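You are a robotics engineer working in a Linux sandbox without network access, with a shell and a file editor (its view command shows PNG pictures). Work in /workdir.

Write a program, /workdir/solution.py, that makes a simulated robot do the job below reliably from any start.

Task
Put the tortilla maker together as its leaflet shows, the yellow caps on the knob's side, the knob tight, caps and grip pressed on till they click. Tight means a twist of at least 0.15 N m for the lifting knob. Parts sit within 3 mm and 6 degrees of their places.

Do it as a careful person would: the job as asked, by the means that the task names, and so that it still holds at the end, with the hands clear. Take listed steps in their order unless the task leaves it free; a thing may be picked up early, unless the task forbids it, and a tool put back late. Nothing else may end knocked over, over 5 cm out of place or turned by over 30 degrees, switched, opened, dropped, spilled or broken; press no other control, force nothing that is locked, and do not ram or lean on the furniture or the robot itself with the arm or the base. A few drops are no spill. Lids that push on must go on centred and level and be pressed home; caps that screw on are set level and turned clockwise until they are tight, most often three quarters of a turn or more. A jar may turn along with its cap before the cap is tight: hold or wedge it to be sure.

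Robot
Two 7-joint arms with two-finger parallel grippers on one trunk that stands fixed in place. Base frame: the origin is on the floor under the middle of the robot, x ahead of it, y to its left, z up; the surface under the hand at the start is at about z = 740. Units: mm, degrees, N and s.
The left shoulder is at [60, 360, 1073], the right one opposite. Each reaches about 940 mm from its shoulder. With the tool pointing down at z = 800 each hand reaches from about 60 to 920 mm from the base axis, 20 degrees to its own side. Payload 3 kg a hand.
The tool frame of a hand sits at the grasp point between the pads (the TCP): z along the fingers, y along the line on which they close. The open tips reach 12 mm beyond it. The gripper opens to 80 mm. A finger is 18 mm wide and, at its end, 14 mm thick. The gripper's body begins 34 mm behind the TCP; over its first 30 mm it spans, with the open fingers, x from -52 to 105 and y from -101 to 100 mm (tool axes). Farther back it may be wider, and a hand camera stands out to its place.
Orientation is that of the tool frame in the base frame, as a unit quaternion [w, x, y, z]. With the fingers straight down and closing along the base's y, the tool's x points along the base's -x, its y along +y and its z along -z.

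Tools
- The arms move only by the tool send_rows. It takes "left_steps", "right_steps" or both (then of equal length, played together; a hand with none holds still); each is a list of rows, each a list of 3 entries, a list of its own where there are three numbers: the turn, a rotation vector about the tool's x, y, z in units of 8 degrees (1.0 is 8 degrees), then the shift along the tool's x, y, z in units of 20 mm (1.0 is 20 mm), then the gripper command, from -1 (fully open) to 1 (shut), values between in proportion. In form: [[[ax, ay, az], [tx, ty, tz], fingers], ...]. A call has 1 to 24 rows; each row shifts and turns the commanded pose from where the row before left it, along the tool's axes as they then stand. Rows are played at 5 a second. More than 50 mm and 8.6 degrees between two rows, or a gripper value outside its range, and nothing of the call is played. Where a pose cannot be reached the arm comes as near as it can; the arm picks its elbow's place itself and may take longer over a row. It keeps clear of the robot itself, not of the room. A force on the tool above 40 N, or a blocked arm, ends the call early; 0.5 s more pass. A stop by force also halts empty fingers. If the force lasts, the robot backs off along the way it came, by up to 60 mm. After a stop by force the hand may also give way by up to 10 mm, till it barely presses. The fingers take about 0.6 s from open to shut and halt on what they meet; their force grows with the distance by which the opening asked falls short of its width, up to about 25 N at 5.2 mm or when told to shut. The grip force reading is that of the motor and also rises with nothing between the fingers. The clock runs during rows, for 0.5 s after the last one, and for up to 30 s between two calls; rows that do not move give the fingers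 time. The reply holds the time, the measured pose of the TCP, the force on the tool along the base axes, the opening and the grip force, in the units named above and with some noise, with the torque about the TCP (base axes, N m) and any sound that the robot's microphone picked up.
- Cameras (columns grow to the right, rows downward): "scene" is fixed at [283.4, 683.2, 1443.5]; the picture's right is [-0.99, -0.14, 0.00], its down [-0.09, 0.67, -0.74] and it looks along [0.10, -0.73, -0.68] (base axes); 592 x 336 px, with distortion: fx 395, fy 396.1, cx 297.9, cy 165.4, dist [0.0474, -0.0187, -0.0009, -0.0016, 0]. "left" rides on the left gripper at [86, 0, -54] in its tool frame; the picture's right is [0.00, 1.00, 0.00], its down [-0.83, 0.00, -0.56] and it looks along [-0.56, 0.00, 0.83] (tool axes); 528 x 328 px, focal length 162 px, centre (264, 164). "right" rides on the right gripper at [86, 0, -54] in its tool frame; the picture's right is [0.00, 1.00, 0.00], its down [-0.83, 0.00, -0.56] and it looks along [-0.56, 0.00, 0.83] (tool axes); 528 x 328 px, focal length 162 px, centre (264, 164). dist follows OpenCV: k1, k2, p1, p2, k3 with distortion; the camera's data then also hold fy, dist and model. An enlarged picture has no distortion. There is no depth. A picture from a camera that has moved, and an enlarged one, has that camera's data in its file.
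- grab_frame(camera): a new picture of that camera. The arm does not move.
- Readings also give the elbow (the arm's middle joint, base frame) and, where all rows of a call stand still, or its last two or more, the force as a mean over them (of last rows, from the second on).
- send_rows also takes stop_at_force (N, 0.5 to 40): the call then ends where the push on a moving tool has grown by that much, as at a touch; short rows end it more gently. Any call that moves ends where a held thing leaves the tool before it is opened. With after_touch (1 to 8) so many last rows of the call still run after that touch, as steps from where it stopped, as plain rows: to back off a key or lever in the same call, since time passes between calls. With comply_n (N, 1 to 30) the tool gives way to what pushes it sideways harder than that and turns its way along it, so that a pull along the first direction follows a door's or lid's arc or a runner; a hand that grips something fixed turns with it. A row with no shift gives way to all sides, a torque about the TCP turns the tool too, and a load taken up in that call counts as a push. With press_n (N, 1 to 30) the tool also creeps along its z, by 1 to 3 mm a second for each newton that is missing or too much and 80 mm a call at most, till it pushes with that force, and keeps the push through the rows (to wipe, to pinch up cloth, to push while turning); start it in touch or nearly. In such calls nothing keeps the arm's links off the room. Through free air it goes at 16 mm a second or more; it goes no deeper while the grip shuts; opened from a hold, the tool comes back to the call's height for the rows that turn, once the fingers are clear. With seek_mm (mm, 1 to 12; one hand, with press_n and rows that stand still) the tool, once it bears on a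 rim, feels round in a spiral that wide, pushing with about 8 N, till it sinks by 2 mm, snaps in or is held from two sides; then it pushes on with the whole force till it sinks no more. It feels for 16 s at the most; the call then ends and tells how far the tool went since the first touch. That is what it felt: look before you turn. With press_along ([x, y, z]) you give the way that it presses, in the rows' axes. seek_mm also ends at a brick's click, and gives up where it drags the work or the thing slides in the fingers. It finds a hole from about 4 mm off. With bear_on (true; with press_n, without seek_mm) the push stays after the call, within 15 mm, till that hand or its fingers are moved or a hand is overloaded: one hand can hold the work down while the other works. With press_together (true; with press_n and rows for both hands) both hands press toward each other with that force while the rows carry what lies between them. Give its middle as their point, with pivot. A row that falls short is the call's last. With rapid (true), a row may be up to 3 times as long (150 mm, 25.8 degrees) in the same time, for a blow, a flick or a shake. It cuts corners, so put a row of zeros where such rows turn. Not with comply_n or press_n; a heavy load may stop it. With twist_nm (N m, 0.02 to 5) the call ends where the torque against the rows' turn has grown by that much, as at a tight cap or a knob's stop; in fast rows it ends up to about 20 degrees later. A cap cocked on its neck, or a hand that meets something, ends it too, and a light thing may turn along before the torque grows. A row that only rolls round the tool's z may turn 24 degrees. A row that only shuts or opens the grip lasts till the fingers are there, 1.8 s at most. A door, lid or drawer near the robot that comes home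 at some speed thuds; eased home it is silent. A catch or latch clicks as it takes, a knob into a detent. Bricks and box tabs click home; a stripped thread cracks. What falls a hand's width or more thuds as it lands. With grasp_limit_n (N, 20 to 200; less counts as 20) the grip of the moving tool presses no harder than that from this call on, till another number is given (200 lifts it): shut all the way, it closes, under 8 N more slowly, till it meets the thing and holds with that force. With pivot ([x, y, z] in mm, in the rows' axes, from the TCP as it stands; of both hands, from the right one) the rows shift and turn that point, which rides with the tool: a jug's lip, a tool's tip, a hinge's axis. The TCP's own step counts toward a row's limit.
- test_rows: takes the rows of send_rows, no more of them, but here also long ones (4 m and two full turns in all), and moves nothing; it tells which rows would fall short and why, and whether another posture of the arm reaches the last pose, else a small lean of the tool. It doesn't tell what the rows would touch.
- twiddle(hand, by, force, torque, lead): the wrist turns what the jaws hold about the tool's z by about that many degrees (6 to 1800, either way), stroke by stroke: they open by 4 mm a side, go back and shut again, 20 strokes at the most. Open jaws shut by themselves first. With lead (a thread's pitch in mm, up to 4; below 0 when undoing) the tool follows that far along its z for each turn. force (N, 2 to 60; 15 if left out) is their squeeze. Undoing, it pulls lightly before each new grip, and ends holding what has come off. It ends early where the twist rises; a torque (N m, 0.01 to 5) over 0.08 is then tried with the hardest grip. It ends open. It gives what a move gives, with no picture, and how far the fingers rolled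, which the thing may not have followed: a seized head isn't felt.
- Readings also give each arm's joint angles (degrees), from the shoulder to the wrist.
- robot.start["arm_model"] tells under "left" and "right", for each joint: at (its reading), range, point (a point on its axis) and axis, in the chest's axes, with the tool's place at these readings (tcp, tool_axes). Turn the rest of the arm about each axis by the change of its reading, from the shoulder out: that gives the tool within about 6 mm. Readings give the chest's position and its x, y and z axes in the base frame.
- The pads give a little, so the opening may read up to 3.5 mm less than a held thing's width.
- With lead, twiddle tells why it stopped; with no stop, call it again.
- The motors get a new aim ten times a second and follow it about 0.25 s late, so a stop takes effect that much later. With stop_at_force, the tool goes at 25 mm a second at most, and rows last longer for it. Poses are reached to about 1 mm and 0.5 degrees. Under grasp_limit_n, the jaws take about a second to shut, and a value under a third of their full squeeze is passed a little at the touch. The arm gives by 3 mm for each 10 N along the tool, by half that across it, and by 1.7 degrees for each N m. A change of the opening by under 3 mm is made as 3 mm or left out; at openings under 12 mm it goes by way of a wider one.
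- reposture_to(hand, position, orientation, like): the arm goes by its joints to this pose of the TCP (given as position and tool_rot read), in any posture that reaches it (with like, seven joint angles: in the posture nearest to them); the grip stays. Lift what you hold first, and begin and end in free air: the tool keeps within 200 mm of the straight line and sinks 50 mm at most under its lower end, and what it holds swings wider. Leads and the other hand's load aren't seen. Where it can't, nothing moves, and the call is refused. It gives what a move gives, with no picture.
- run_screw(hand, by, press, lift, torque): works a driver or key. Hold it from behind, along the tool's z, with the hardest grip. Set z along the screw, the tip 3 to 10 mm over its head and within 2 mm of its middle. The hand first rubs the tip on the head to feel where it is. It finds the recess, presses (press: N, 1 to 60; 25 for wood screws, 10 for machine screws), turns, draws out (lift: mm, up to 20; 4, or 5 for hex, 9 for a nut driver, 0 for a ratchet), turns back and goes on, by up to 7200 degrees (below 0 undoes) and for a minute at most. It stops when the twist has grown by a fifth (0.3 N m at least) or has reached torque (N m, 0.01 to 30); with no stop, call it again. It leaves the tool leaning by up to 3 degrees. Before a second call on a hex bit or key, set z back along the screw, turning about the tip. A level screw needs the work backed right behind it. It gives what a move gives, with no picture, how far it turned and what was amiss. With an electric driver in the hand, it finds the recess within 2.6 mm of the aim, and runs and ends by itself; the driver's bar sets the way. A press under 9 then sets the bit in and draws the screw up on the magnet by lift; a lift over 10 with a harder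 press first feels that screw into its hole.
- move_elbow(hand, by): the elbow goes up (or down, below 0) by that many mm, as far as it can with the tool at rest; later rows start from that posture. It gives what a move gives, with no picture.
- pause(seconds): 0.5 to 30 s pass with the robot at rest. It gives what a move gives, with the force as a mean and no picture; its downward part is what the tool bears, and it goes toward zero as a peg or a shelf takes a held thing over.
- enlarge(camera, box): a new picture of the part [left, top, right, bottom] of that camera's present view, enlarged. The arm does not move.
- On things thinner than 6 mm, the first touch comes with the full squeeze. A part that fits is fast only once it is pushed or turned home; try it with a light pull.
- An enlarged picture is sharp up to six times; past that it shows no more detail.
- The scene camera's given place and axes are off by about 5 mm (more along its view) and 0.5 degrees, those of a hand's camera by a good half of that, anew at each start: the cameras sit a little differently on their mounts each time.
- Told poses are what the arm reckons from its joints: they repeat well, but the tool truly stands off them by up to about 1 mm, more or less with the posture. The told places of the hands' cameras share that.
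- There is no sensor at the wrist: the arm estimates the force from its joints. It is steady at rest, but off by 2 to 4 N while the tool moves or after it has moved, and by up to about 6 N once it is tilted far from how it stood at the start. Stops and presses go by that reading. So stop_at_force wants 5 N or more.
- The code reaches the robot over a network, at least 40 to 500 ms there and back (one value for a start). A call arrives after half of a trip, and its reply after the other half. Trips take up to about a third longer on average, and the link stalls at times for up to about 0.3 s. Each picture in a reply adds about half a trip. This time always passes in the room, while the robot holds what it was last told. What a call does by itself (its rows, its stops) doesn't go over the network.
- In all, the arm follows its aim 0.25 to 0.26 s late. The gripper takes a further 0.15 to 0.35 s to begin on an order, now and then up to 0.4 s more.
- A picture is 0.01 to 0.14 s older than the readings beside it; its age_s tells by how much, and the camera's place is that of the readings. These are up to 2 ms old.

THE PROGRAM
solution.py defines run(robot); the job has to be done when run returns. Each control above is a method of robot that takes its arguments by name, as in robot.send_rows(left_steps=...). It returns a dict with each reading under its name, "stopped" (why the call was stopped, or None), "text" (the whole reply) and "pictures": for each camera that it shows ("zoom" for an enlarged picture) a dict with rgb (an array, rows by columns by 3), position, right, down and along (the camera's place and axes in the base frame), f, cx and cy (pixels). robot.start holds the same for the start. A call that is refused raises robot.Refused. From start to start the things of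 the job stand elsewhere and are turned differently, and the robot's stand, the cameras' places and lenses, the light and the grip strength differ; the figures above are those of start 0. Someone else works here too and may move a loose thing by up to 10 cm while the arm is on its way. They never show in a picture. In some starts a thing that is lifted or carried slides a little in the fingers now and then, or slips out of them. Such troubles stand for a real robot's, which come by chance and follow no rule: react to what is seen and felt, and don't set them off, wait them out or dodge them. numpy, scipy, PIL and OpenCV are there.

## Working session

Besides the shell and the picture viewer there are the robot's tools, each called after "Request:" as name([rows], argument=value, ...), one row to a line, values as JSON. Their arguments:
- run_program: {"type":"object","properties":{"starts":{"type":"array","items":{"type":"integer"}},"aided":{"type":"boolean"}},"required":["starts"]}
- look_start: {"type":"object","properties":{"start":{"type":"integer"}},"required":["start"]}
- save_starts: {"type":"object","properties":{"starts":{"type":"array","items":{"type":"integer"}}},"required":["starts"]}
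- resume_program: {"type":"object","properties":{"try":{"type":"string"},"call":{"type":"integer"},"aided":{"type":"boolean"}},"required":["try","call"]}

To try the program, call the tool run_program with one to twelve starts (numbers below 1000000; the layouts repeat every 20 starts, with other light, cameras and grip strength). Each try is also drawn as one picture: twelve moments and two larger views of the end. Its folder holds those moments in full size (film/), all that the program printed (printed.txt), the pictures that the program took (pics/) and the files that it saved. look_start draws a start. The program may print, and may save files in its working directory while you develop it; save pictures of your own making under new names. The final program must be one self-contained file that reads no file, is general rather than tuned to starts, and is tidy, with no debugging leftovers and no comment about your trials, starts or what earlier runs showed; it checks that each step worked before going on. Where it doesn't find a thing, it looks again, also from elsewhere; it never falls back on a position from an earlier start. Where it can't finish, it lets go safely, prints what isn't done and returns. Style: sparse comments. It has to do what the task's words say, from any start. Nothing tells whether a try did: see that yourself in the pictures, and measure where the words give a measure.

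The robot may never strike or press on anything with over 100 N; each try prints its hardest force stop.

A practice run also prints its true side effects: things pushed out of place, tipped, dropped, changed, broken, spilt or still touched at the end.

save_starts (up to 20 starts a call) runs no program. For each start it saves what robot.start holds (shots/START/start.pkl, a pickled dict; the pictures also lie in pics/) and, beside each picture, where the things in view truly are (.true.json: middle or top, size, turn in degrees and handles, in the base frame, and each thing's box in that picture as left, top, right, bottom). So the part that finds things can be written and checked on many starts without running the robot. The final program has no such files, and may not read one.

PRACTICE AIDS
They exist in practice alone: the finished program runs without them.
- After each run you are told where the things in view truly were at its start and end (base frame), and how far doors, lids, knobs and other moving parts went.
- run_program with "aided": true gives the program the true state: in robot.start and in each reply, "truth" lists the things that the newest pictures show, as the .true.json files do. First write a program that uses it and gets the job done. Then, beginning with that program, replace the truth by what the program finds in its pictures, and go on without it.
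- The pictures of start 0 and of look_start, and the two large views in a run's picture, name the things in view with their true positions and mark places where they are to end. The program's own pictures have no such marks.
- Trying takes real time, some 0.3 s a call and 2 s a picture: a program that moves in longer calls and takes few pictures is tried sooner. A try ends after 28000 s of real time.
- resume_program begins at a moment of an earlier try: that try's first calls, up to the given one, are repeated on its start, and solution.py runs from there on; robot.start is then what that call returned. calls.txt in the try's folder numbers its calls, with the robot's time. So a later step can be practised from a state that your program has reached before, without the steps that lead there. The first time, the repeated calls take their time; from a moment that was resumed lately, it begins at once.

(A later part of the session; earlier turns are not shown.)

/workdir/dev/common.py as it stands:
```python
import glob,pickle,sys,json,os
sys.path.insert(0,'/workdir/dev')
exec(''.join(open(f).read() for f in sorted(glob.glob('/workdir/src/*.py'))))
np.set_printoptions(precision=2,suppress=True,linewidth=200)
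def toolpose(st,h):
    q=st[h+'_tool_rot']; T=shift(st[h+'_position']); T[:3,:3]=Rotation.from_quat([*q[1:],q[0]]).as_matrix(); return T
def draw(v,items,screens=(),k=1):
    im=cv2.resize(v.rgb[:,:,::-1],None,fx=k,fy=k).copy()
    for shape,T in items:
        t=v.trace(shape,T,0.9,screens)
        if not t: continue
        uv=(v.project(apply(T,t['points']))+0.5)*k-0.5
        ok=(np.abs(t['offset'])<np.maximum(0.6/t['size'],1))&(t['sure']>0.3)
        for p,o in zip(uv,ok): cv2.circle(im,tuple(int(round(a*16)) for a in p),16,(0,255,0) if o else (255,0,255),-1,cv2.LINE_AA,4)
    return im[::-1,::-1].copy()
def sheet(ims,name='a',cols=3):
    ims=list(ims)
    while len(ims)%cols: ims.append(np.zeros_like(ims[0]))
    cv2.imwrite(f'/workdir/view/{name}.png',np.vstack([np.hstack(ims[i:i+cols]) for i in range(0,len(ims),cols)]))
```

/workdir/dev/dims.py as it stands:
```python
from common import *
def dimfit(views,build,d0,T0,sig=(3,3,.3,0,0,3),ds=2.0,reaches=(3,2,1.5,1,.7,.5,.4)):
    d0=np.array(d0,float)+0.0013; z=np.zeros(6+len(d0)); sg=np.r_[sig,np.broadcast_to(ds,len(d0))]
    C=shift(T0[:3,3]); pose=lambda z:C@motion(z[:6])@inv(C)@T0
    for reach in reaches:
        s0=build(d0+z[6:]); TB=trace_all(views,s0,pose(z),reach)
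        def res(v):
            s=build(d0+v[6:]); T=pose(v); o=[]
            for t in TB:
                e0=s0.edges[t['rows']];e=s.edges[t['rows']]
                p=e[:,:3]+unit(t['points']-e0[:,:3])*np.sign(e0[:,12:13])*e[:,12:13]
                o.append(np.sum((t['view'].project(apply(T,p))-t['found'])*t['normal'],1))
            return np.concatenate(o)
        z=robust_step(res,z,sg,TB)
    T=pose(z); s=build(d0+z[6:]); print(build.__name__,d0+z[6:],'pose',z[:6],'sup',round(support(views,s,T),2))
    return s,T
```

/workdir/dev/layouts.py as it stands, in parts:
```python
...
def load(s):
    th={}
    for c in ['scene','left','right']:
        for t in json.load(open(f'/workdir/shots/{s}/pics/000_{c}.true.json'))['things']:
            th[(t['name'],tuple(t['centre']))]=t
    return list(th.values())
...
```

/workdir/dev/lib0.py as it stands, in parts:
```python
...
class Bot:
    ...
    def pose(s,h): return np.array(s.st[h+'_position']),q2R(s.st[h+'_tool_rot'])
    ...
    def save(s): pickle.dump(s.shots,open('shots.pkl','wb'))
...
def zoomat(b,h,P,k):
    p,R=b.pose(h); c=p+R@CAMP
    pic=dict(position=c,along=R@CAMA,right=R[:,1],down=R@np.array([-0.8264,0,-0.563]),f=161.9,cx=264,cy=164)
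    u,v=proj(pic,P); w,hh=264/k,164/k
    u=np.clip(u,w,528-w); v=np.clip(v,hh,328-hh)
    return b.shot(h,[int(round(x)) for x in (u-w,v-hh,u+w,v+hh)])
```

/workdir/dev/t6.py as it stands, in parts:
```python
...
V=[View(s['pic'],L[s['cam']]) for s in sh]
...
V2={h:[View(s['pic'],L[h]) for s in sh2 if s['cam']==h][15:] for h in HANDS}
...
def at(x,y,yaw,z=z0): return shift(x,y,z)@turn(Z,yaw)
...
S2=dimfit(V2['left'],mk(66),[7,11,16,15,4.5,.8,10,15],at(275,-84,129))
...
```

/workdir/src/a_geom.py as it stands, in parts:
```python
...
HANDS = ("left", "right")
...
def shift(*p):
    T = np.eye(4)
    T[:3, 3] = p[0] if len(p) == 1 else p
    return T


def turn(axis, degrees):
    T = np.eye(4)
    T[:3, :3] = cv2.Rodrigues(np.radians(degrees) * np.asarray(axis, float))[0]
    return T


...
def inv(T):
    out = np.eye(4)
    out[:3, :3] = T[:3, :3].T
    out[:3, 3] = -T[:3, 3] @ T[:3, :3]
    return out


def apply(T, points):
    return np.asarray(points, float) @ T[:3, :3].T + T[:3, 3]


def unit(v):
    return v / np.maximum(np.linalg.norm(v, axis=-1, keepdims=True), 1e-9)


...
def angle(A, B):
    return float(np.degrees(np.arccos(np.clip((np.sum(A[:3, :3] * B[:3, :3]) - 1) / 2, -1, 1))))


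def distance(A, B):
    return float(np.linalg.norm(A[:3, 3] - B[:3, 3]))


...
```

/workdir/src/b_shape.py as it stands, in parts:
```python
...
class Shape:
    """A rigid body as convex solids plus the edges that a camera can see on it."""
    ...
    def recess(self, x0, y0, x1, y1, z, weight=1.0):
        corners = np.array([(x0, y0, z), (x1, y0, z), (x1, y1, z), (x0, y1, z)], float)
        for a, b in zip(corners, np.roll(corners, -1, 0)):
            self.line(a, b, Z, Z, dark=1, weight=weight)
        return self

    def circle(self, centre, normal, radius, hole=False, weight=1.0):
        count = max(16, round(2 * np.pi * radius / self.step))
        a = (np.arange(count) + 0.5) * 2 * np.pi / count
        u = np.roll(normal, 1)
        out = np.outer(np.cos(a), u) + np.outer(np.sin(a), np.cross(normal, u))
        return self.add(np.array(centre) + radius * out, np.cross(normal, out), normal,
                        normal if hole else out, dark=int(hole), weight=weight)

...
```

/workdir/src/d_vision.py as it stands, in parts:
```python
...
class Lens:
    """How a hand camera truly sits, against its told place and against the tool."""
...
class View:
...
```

View /workdir/view/a.png

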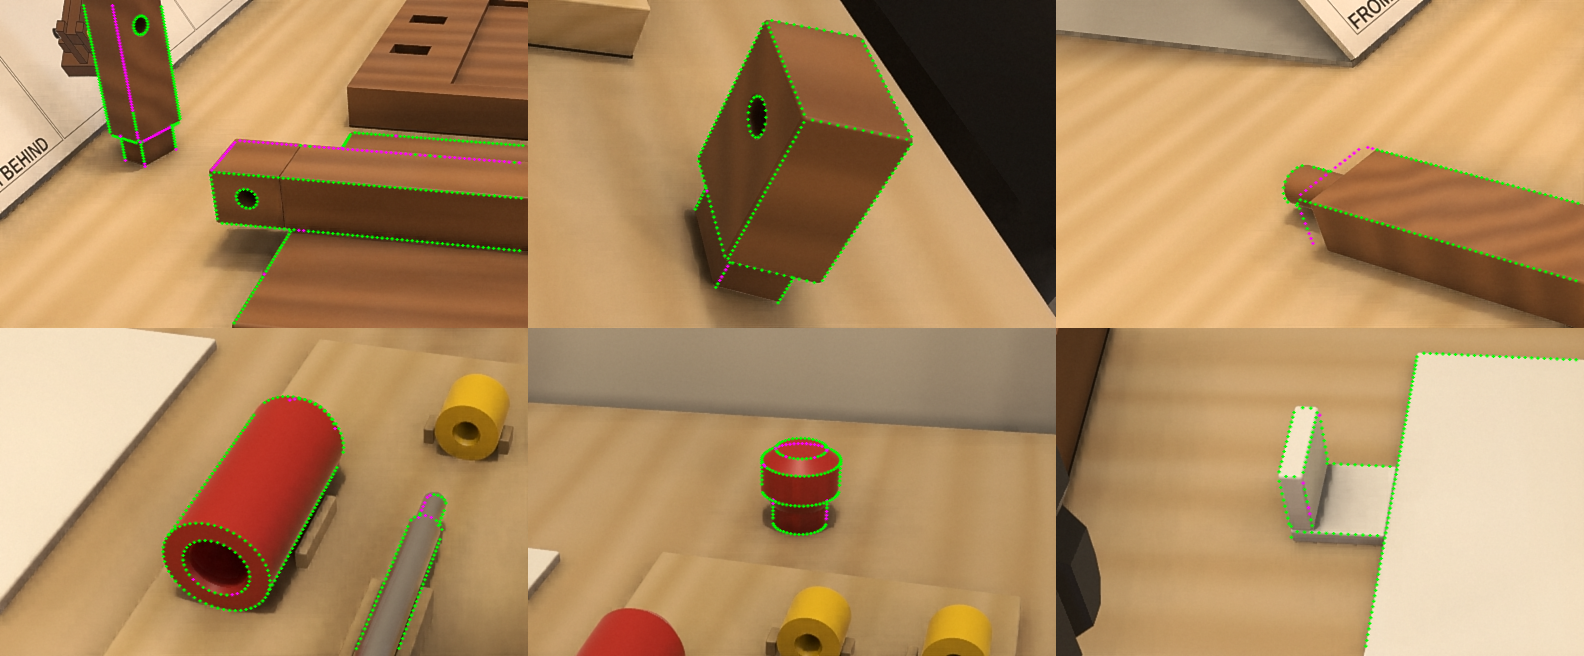

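```bash
cd /workdir; cat > dev/t7.py <<'E'
exec(open('dev/t6.py').read().split('def plate')[0])
def plate(d):
    y1,h,H,w,hy,hz,hr,b0,sx,sy,sz,e=d
    s=Shape(2.1).box((-80,-102.5,0),(80,y1,h),0.8,skip=[-Z]).box((-w,b0,h),(w,e,H),0.6)
    for k in(-1,1): s.circle((k*w,hy,hz),k*X,hr,True)
    return s.circle((sx,sy,sz),Z,2.2)
for vs in (V[31:],V[23:28],V[23:28]+V[31:],V2['left']):
  P=dimfit(vs,plate,[69.5,20,45,14.8,87,33,4.5,-97.5,55,-66.5,31,102.5],at(496.5,143,-90),(3,3,2,.3,.3,2),ds=[2,1,.01,1,2,2,1,2,2,2,2,2])
def lever(d):
    L,hy,pr,w,h,e,hz=d
    s=Shape(2.1).box((-w,-133.5,0),(w,L,h),.6,skip=[-Z]).rod((0,L,11),Y,e-L,pr,(False,True))
    for k in(-1,1): s.circle((k*w,hy,hz),k*X,4.5,True)
    return s
for vs in (V[31:],V[23:28],V[23:28]+V[31:]):
  Lv=dimfit(vs,lever,[111,-118.5,7,15,22,132.5,11],at(542.6,278.6,-100),(3,3,2,.3,.3,2))
def post(d):
    tx,ty,th,hz,hr,r=d
    s=Shape(1.5).box((-10,-15,th),(10,15,H),r).box((-tx,-ty,0),(tx,ty,th),0,skip=[Z])
    for k in(-1,1): s.circle((k*10,0,H-hz),k*X,hr,True)
    return s
H=66;S=dimfit([V[36]],post,[7,11,16,17,4.5,.8],at(302.7,307,173),(3,3,3,1,1,3))
H=90;S2=dimfit([V[31],V[33]],post,[7,11,16,17,4.5,.8],at(672.5,70,-20),(3,3,3,1,1,3))
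P=dimfit(V[31:],plate,[69.5,20,45,14.8,87,33,4.5,-97.5,55,-66.5,31,102.5],at(496.5,143,-90),(3,3,2,.3,.3,2))
sheet([draw(V[33],[P,S2]),draw(V[32],[P]),draw(V[25],[P])])
E
time python3 dev/t7.py
```

```text
plate [ 70.53  20.24  45.    15.39  87.66  33.35   4.52 -97.44  55.04 -66.42  31.03 102.8 ] pose [-0.08 -2.53 -0.74  0.11 -0.09  0.02] sup 0.83
plate [ 70.53  19.89  45.    14.35  87.    33.     4.5  -96.24  55.46 -66.4   30.86 102.48] pose [-0.72  0.05 -1.05 -0.12 -0.15 -0.  ] sup 0.97
plate [ 69.43  20.35  45.    14.28  86.84  33.38   4.5  -97.34  55.17 -66.71  31.29 101.31] pose [ 0.04  0.12  0.24 -0.04 -0.1  -0.  ] sup 0.87
plate [ 69.59  20.65  45.    15.12  86.68  33.24   4.27 -96.28  55.18 -66.56  32.37 100.81] pose [ 0.09  0.04 -0.92 -0.14  0.03  0.09] sup 0.85
lever [ 110.37 -118.3     6.8    14.94   21.57  133.07   10.82] pose [-0.13 -0.57  0.29 -0.12  0.09 -0.22] sup 0.99
lever [ 109.44 -118.4     7.01   14.93   22.32  133.15   11.39] pose [-0.18  0.37 -0.49  0.04  0.04 -0.07] sup 0.88
lever [ 108.92 -118.33    6.67   14.92   21.45  132.14   10.7 ] pose [-0.03  0.    1.05 -0.05 -0.05 -0.11] sup 0.94
post [ 7.35 11.27 14.98 17.15  4.89 -0.52] pose [-3.7  -5.25 -4.63 -0.62  0.35 -1.35] sup 0.92
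post [ 7.18 10.86 15.36 17.57  4.48  1.1 ] pose [ 1.87 -3.32  0.34 -0.59 -0.44 -0.73] sup 0.78
plate [ 70.54  19.96  44.71  15.4   87.67  33.07   4.52 -97.44  54.93 -66.41  30.81 102.81] pose [-0.08 -2.55 -0.46  0.12 -0.09  0.02] sup 0.83
real	0m3.558s
user	0m3.550s
sys	0m0.208s
```

```bash
cd /workdir
cat > src/e_kin.py <<'E'
# ---------------------------------------------------------------- kinematics

def spin(v, axis, a):
    c, s = np.cos(a)[..., None], np.sin(a)[..., None]
    return v * c + np.cross(axis, v) * s + axis * (v @ axis)[..., None] * (1 - c)


def spin_angle(axis, u, v):
    return np.arctan2(np.cross(u, v) @ axis, np.sum(u * v, -1) - (u @ axis) * (v @ axis))


def two_spins(first, second, u, v, branch):
    """Angles about two crossing axes, taken in this order, that bring u to v."""
    k = first @ second
    a, b = (u @ first - k * (v @ second)) / (1 - k * k), (v @ second - k * (u @ first)) / (1 - k * k)
    rest = (np.sum(u * u, -1) - a * a - b * b - 2 * a * b * k) / (1 - k * k)
    c = branch * np.sqrt(np.where(rest < 0, np.nan, rest))
    mid = a[..., None] * first + b[..., None] * second + c[..., None] * np.cross(first, second)
    return spin_angle(first, u, mid), spin_angle(second, mid, v)


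class Chain:
    """Forward and inverse kinematics of one arm."""

    def __init__(self, model, chest):
        self.zero = np.array(model["at"])
        self.low, self.high = np.array(model["range"]).T
        self.points = apply(chest, model["point"])
        self.axes = unit(np.array(model["axis"]) @ chest[:3, :3].T)
        self.tool = shift(model["tcp"])
        self.tool[:3, :3] = Rotation.from_matrix(np.transpose(model["tool_axes"])).as_matrix()
        self.tool = chest @ self.tool
        self.shoulder = self.points[0]

    def forward(self, q):
        """The tool's pose, the elbow and the wrist."""
        T, joints = np.eye(4), []
        for point, axis, a in zip(self.points, self.axes, q - self.zero):
            joints.append(apply(T, point))
            step = turn(axis, a)
            step[:3, 3] = point - step[:3, :3] @ point
            T = T @ step
        return T @ self.tool, joints[3], joints[4]

    def postures(self, T):
        """Joint angles that reach T, sampled over the last joint, and how awkward each is."""
        P, A = self.points, self.axes
        S, W = self.shoulder, P[4]
        if np.linalg.norm(T[:3, 3] - 207 * T[:3, 2] - S) > 810:
            return np.zeros((0, 7)), np.zeros(0)
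        G = T @ inv(self.tool)
        t7 = np.radians(np.arange(self.low[6] + 8, self.high[6] - 8, 2.0) - self.zero[6])
        t7, b1, b2 = (g.ravel() for g in np.meshgrid(t7, (1, -1), (1, -1)))
        seen = spin(apply(inv(G), S) - P[6], A[6], t7) + P[6] - W
        u, v = W - P[3], S - P[3]
        cosine = (u @ u + v @ v - np.sum(seen ** 2, 1)) / (2 * np.linalg.norm(u) * np.linalg.norm(v))
        folded = spin_angle(A[3], u, v)
        t4 = folded - np.sign(folded) * np.arccos(np.where(np.abs(cosine) > 1, np.nan, cosine))
        t6, t5 = two_spins(A[5], A[4], seen, spin(v, A[3], -t4) - u, b1)
        keep = np.isfinite(t5)
        t4, t5, t6, t7, b2 = (a[keep] for a in (t4, t5, t6, t7, b2))
        upper = np.array([A[2], A[3], -v])[:, None]
        for axis, t in zip(A[3:], (t4, t5, t6, t7)):
            upper = spin(upper, axis, -t)
        upper = upper @ G[:3, :3].T
        t2, t1 = two_spins(A[1], A[0], A[2], upper[0], b2)
        t3 = spin_angle(A[2], A[3], spin(spin(upper[1], A[0], -t1), A[1], -t2))
        q = np.degrees(np.stack([t1, t2, t3, t4, t5, t6, t7], 1)) + self.zero
        q[:, :6] = (q[:, :6] + 180) % 360 - 180
        spare = np.minimum(q - self.low, self.high - q)
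        spare[:, 3] = np.minimum(2 * spare[:, 3], q[:, 3] - 28)
        rise = upper[2][:, 2]
        cost = (np.sum(np.clip(1 - spare / 25, 0, None) ** 2, 1) * 4 + (q[:, 2] / 70) ** 2 + (q[:, 4] / 90) ** 2
                + 3 * upper[1][:, 2] ** 2)
        good = (spare.min(1) > 6) & (rise > 40) & (np.abs(q[:, [2, 4]]).max(1) < 105) & (np.abs(upper[1][:, 2]) < 0.75)
        return q[good], cost[good]

    def solve(self, T, near=None):
        q, cost = self.postures(T)
        if not len(q):
            return None, np.inf
        k = np.argmin(cost if near is None else cost + np.sum(((q - near) / 30) ** 2, 1))
        return q[k], cost[k]


E
cat > dev/t8.py <<'E'
from common import *
import time
d=pickle.load(open('shots/0/start.pkl','rb'))
sh=pickle.load(open('runs/006_start0/shots.pkl','rb'))
for h in HANDS:
    c=Chain(d['arm_model'][h],shift(d['chest position']))
    for s in [s for s in sh if s['cam']==h][15::6]:
        q=np.array(s['st'][h+'_joint angles']);T=toolpose(s['st'],h)
        F=c.forward(q)[0]; t=time.time(); q2,co=c.solve(T); t=time.time()-t; F2=c.forward(q2)[0]
        print(round(distance(F,T),1),round(angle(F,T),2),q,q2.round(0),round(co,2),round(distance(F2,T),2),round(angle(F2,T),2),round(t*1e3,1))
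E
python3 dev/t8.py
cat src/a_geom.py src/e_kin.py dev/lib0.py > solution.py; cat >> solution.py <<'E'
def run(robot):
    np.set_printoptions(precision=2,suppress=True,linewidth=200)
    b=Bot(robot); D=turn(Y,180)
    C={h:Chain(robot.start['arm_model'][h],shift(robot.start['chest position'])) for h in HANDS}
    def rp(h,T):
        q,_=C[h].solve(T); t=b.st['clock']; t0=time.time(); q0=np.array(b.st[h+'_joint angles'])
        b.st=robot.reposture_to(hand=h,position=list(T[:3,3]),orientation=list(Rotation.from_matrix(T[:3,:3]).as_quat(scalar_first=True)),like=list(q))
        print('rp',round(b.st['clock']-t,1),round(time.time()-t0,1),np.abs(q-q0).max().round(0),np.array(b.st[h+'_joint angles'])-q,b.pose(h)[0]-T[:3,3],[l for l in b.st['text'].split('\n') if not l.startswith(('left_','right_','chest','clock'))])
    rp('left',shift(500,100,980)@turn(Z,-90)@turn(Y,-40)@D)
    for yaw in (0,90,180):
        rp('right',shift(500,-200,900)@turn(Z,yaw)@D); b.st=robot.pause(seconds=1)
        zoomat(b,'left',[500,-200,960],4.5); zoomat(b,'left',[500,-200,1020],2)
    rp('right',shift(600,-100,900)@turn(Z,170)@D)
    rp('right',shift(600,-100,900)@turn(Z,0)@D)
    aim=np.array([600,-100,900.])
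    def step(d,n=1,z=0):
        nonlocal aim
        aim=aim+d; b.st=robot.send_rows(right_steps=[[[0,0,0],list(D[:3,:3].T@np.array(d)/20/n),-1]]*n+[[[0,0,0],[0,0,0],-1]]*z)
        return b.pose('right')[0]-aim
    print([step([0,0,0]) for i in range(3)])
    for ax in np.eye(3):
        for s in (0.1,0.3):
            print(ax,s,np.array([step(ax*s*sg)@ax for sg in [1]*10+[-1]*10]))
    for i in range(3):
        print('down',np.array([step([0,0,-5],2) for i in range(4)]).ravel()); print('up',step([0,0,20],2,3))
    b.save()
E
```

```text
0.9 0.07 [33.8 33.2  5.1 85.4 17.4 89.4 34. ] [37. 33.  1. 85. 19. 90. 33.] 0.05 0.01 0.0 1.7
0.4 0.18 [ 45.7  12.8   4.  118.3  12.4  47.8  91.2] [ 47.  13.   3. 118.  13.  48.  91.] 0.02 0.0 0.0 1.3
0.2 0.06 [ 42.9  27.6  11.9  93.  -17.7  84.9 -20.3] [ 51.  27.   2.  93. -14.  84. -23.] 0.02 0.01 0.0 1.1
0.1 0.06 [ 29.7  13.8  15.6 117.5 -18.3  48.2 -93. ] [ 49.  13.  -4. 118. -12.  47. -97.] 0.02 0.01 0.0 2.5
0.4 0.07 [ 27.8  -4.6  16.2 148.8   9.9  26.3 -24.8] [ 43.  -4.   1. 149.   7.  26. -23.] 0.01 0.01 0.0 1.4
0.3 0.06 [ 14.5  20.8  15.2 104.8  11.3  84.9  26.3] [ 28.  20.   1. 105.  15.  86.  23.] 0.03 0.0 0.0 1.3
0.7 0.09 [ 17.7  -1.2  22.2 136.3  14.5  45.6  79.6] [ 79.  -1. -39. 136.  13.  45.  81.] 0.33 0.02 0.0 1.2
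0.5 0.11 [ 22.5  13.6  25.2 115.8 -26.1  77.2 -30.2] [ 53.  12.  -7. 116. -20.  75. -35.] 0.06 0.0 0.0 1.2
0.4 0.03 [  16.     0.6   17.6  135.5  -14.2   40.4 -105.8] [ -23.    1.   57.  135.  -15.   41. -105.] 0.69 0.02 0.0 1.2
0.4 0.09 [ 12.3 -17.9  19.5 161.8  23.3  27.8 -48.5] [ 32. -17.  -3. 163.  10.  26. -39.] 0.04 0.0 0.0 1.2
```

Request:
run_program(starts=[0], aided=true)

```text
start 0: the program ran to its end; ended at 136 s after 153 calls; force stops 0; side effects: none; picture: runs/007_start0/film.png
truly, at the start (base frame, mm): tortilla maker base middle [455.0, -65.0, 752.0], turned -90.0 degrees; press liner middle [485.0, -307.0, 751.0], turned 86.0 degrees; short press post middle [302.0, 307.0, 773.0], turned 173.0 degrees; short press post middle [275.0, -84.0, 773.0], turned 129.0 degrees; tall press post middle [257.0, 96.0, 785.0], turned -10.0 degrees; tall press post middle [672.0, 70.0, 785.0], turned -20.0 degrees; pressing plate middle [496.0, 143.0, 762.0], turned -90.0 degrees; press lever middle [542.0, 279.0, 751.0], turned -100.0 degrees; hinge pin middle [283.0, -242.0, 755.0], turned -4.0 degrees; hinge pin middle [323.0, -245.0, 755.0], turned -4.0 degrees; lifting knob middle [332.0, -429.0, 754.0], turned 81.0 degrees; pin cap middle [274.0, -332.0, 755.0], turned -5.0 degrees; pin cap middle [314.0, -335.0, 755.0], turned -5.0 degrees; lever grip middle [361.0, -287.0, 759.0], turned -5.0 degrees; pin rest middle [322.0, -284.0, 747.0], turned -95.0 degrees; post holder middle [330.0, 147.0, 750.0], turned -90.0 degrees
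truly, at the end (base frame, mm): tortilla maker base middle [455.0, -65.0, 752.0], turned -90.0 degrees; press liner middle [485.0, -307.0, 751.0], turned 86.0 degrees; short press post middle [302.0, 307.0, 773.0], turned 173.0 degrees; short press post middle [275.0, -84.0, 773.0], turned 129.0 degrees; tall press post middle [257.0, 96.0, 785.0], turned -10.0 degrees; tall press post middle [672.0, 70.0, 785.0], turned -20.0 degrees; pressing plate middle [496.0, 143.0, 762.0], turned -90.0 degrees; press lever middle [542.0, 279.0, 751.0], turned -100.0 degrees; hinge pin middle [283.0, -242.0, 755.0], turned -4.0 degrees; hinge pin middle [323.0, -245.0, 755.0], turned -4.0 degrees; lifting knob middle [332.0, -429.0, 754.0], turned 81.0 degrees; pin cap middle [274.0, -332.0, 755.0], turned -5.0 degrees; pin cap middle [314.0, -335.0, 755.0], turned -5.0 degrees; lever grip middle [361.0, -287.0, 759.0], turned -5.0 degrees; tortilla maker leaflet middle [804.0, -41.0, 873.0], turned -91.0 degrees; post holder middle [330.0, 147.0, 750.0], turned -90.0 degrees
rp 4.2 2.0 147.0 [-6.18  0.2   6.22 -0.01 -0.    0.22  0.3 ] [-0.1  0.2  0. ] []
rp 1.7 0.8 31.0 [-10.24  -0.1   10.14  -0.08  -0.66   0.09   0.5 ] [0.1 0.5 0.5] []
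rp 3.2 1.4 90.0 [-1.94 -0.01  1.94 -0.06 -0.15  0.09 -0.1 ] [0.  0.4 0.2] []
rp 3.1 1.4 90.0 [-7.16 -0.12  7.14 -0.06 -0.86  0.08  0.4 ] [-0.3  0.4  0. ] []
rp 1.8 0.7 27.0 [ 0.72  0.05 -0.67  0.01  0.15  0.02 -0.2 ] [-0.1 -0.1 -0.2] []
rp 4.8 2.1 170.0 [-0.27 -0.03  0.33 -0.02 -0.35  0.03  0.5 ] [-0.1 -0.1  0. ] []
[array([-0.1, -0.2, -0.1]), array([ 0. , -0.2,  0. ]), array([-0.1, -0.2,  0. ])]
[1. 0. 0.] 0.1 [-0.2 -0.3 -0.3 -0.5 -0.6  0.4  0.2  0.1 -0.  -0.1 -0.   0.1  0.2  0.3  0.4  0.5 -0.3 -0.2 -0.1  0. ]
[1. 0. 0.] 0.3 [-0.3  0.2 -0.1 -0.4 -0.7  0.2 -0.2 -0.5  0.3 -0.2  0.2  0.5 -0.3  0.1  0.4 -0.3  0.1  0.4  0.7 -0.1]
[0. 1. 0.] 0.1 [-0.3 -0.4 -0.5 -0.6 -0.4  0.2  0.1  0.  -0.1 -0.2 -0.1  0.   0.1  0.2  0.3  0.4  0.5 -0.4 -0.2 -0.1]
[0. 1. 0.] 0.3 [-0.4  0.3  0.  -0.4 -0.6  0.2 -0.2 -0.4  0.4  0.   0.3  0.6 -0.2  0.2  0.5 -0.3  0.1  0.4  0.7 -0.3]
[0. 0. 1.] 0.1 [-0.3 -0.4 -0.5  0.3  0.1 -0.  -0.1 -0.2 -0.3 -0.4 -0.3 -0.2 -0.1 -0.   0.1  0.2  0.3  0.4  0.5 -0.4]
[0. 0. 1.] 0.3 [-0.6  0.1 -0.3 -0.6  0.4  0.  -0.3  0.6  0.1 -0.1  0.2  0.5  0.8 -0.3  0.2  0.5 -0.2  0.3  0.5  0.8]
down [-0.2  0.1  0.2 -0.1  0.1  0.2 -0.3 -0.2 -0.2 -0.3 -0.2 -0.1]
up [-0.2  0.1  0. ]
down [-0.4  0.1  0.3 -0.2  0.2  0.1 -0.5  0.  -0.5 -0.4 -0.1  0.1]
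up [-0.3  0.  -0.8]
down [ 0.  -0.2 -0.5 -0.1  0.1  0.5 -0.3  0.   0.  -0.2  0.2  0.2]
up [-0.2  0.  -0.3]
```

```bash
cd /workdir; cat > dev/t9.py <<'E'
from common import *
cal=pickle.load(open('dev/cal2.pkl','rb'))
L=Lens(); L.fix=cal[0,'left'][0]
sh=pickle.load(open('runs/007_start0/shots.pkl','rb'))
s=Shape(3); h=40
for k in (1,-1):
    for w,t,z0,z1 in ((9,14.3,-5,11),(10.5,21,-18,-5),(10.5,27,-36,-18)):
        s.box((-w,min(k*h,k*(h+t)),z0),(w,max(k*h,k*(h+t)),z1))
s.box((-20,-101,-60),(20,101,-34)).box((-32,-101,-100),(32,101,-60)).box((65,-22,-78),(105,22,-34)).rod((0,0,-290),Z,190,48)
ims=[draw(View(x['pic'],L),[(s,toolpose(x['st'],'right'))]) for x in sh]
sheet(ims[0::2]+ims[1::2])
E
python3 dev/t9.py
```

```text
(no output)
```

View /workdir/view/a.png

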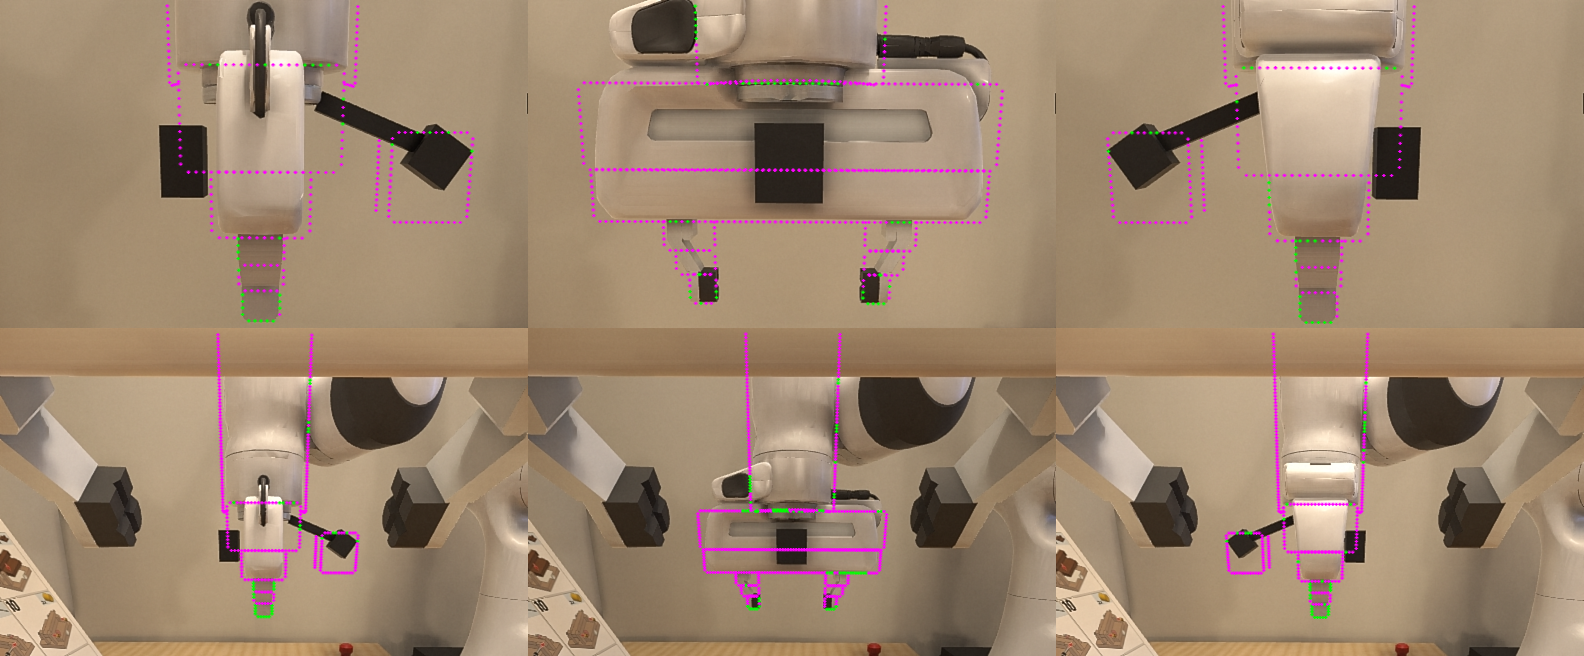

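```bash
cd /workdir; cat > dev/t10.py <<'E'
exec(open('dev/t6.py').read().split('def plate')[0])
RV=[V[i] for i in(6,7,8,9,10,11,12,13,14,15,17,18,19,20,21)]
def rest(d):
    t,c0,c1,ci,co,ch,g0,g1,gi,go,gh,p0,p1,pi,po,ph=d
    s=Shape(1.0).box((-100,-60,0),(100,60,t),0,skip=[-Z])
    for y,(a,b,i,o,h) in ((-43,(c0,c1,ci,co,ch)),(-3,(c0,c1,ci,co,ch)),(39,(g0,g1,gi,go,gh)),(-43,(p0,p1,pi,po,ph)),(-3,(p0,p1,pi,po,ph))):
        s.box((a,y+i,t),(b,y+o,h),0.3,skip=[-Z]).box((a,y-o,t),(b,y-i,h),0.3,skip=[-Z])
    return s
R=dimfit(RV,rest,[4,48,56,9.5,12.5,12,-12,12,13.5,16.5,13,-64,-22,4.5,7.5,15],at(322,-284,-95),reaches=(4,3,3,2,2,1.5,1,1,.7))
def holder(d):
    a,b,c=d
    s=Shape(3).box((-95,-22,0),(95,22,21),0,skip=[-Z])
    for k in (-1.5,-.5,.5,1.5): s.recess(k*a-b,-c,k*a+b,c,21)
    return s
H=dimfit([V[28],V[31]]+V2['left'],holder,[48,8,12],at(330,147,-90))
sheet([draw(V[i],[R]) for i in (8,13,14,19,20,18)])
E
python3 dev/t10.py
```

```text
rest [  5.55  43.3   51.84   9.11   9.22  15.05 -12.07  11.87  11.94  14.89  11.2  -61.58 -20.01   4.47   7.26  15.42] pose [ 0.11  0.29  0.07  0.    0.   -0.02] sup 0.65
holder [48.14  7.93 11.87] pose [ 0.17 -0.26 -0.48  0.    0.    0.11] sup 0.89
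```

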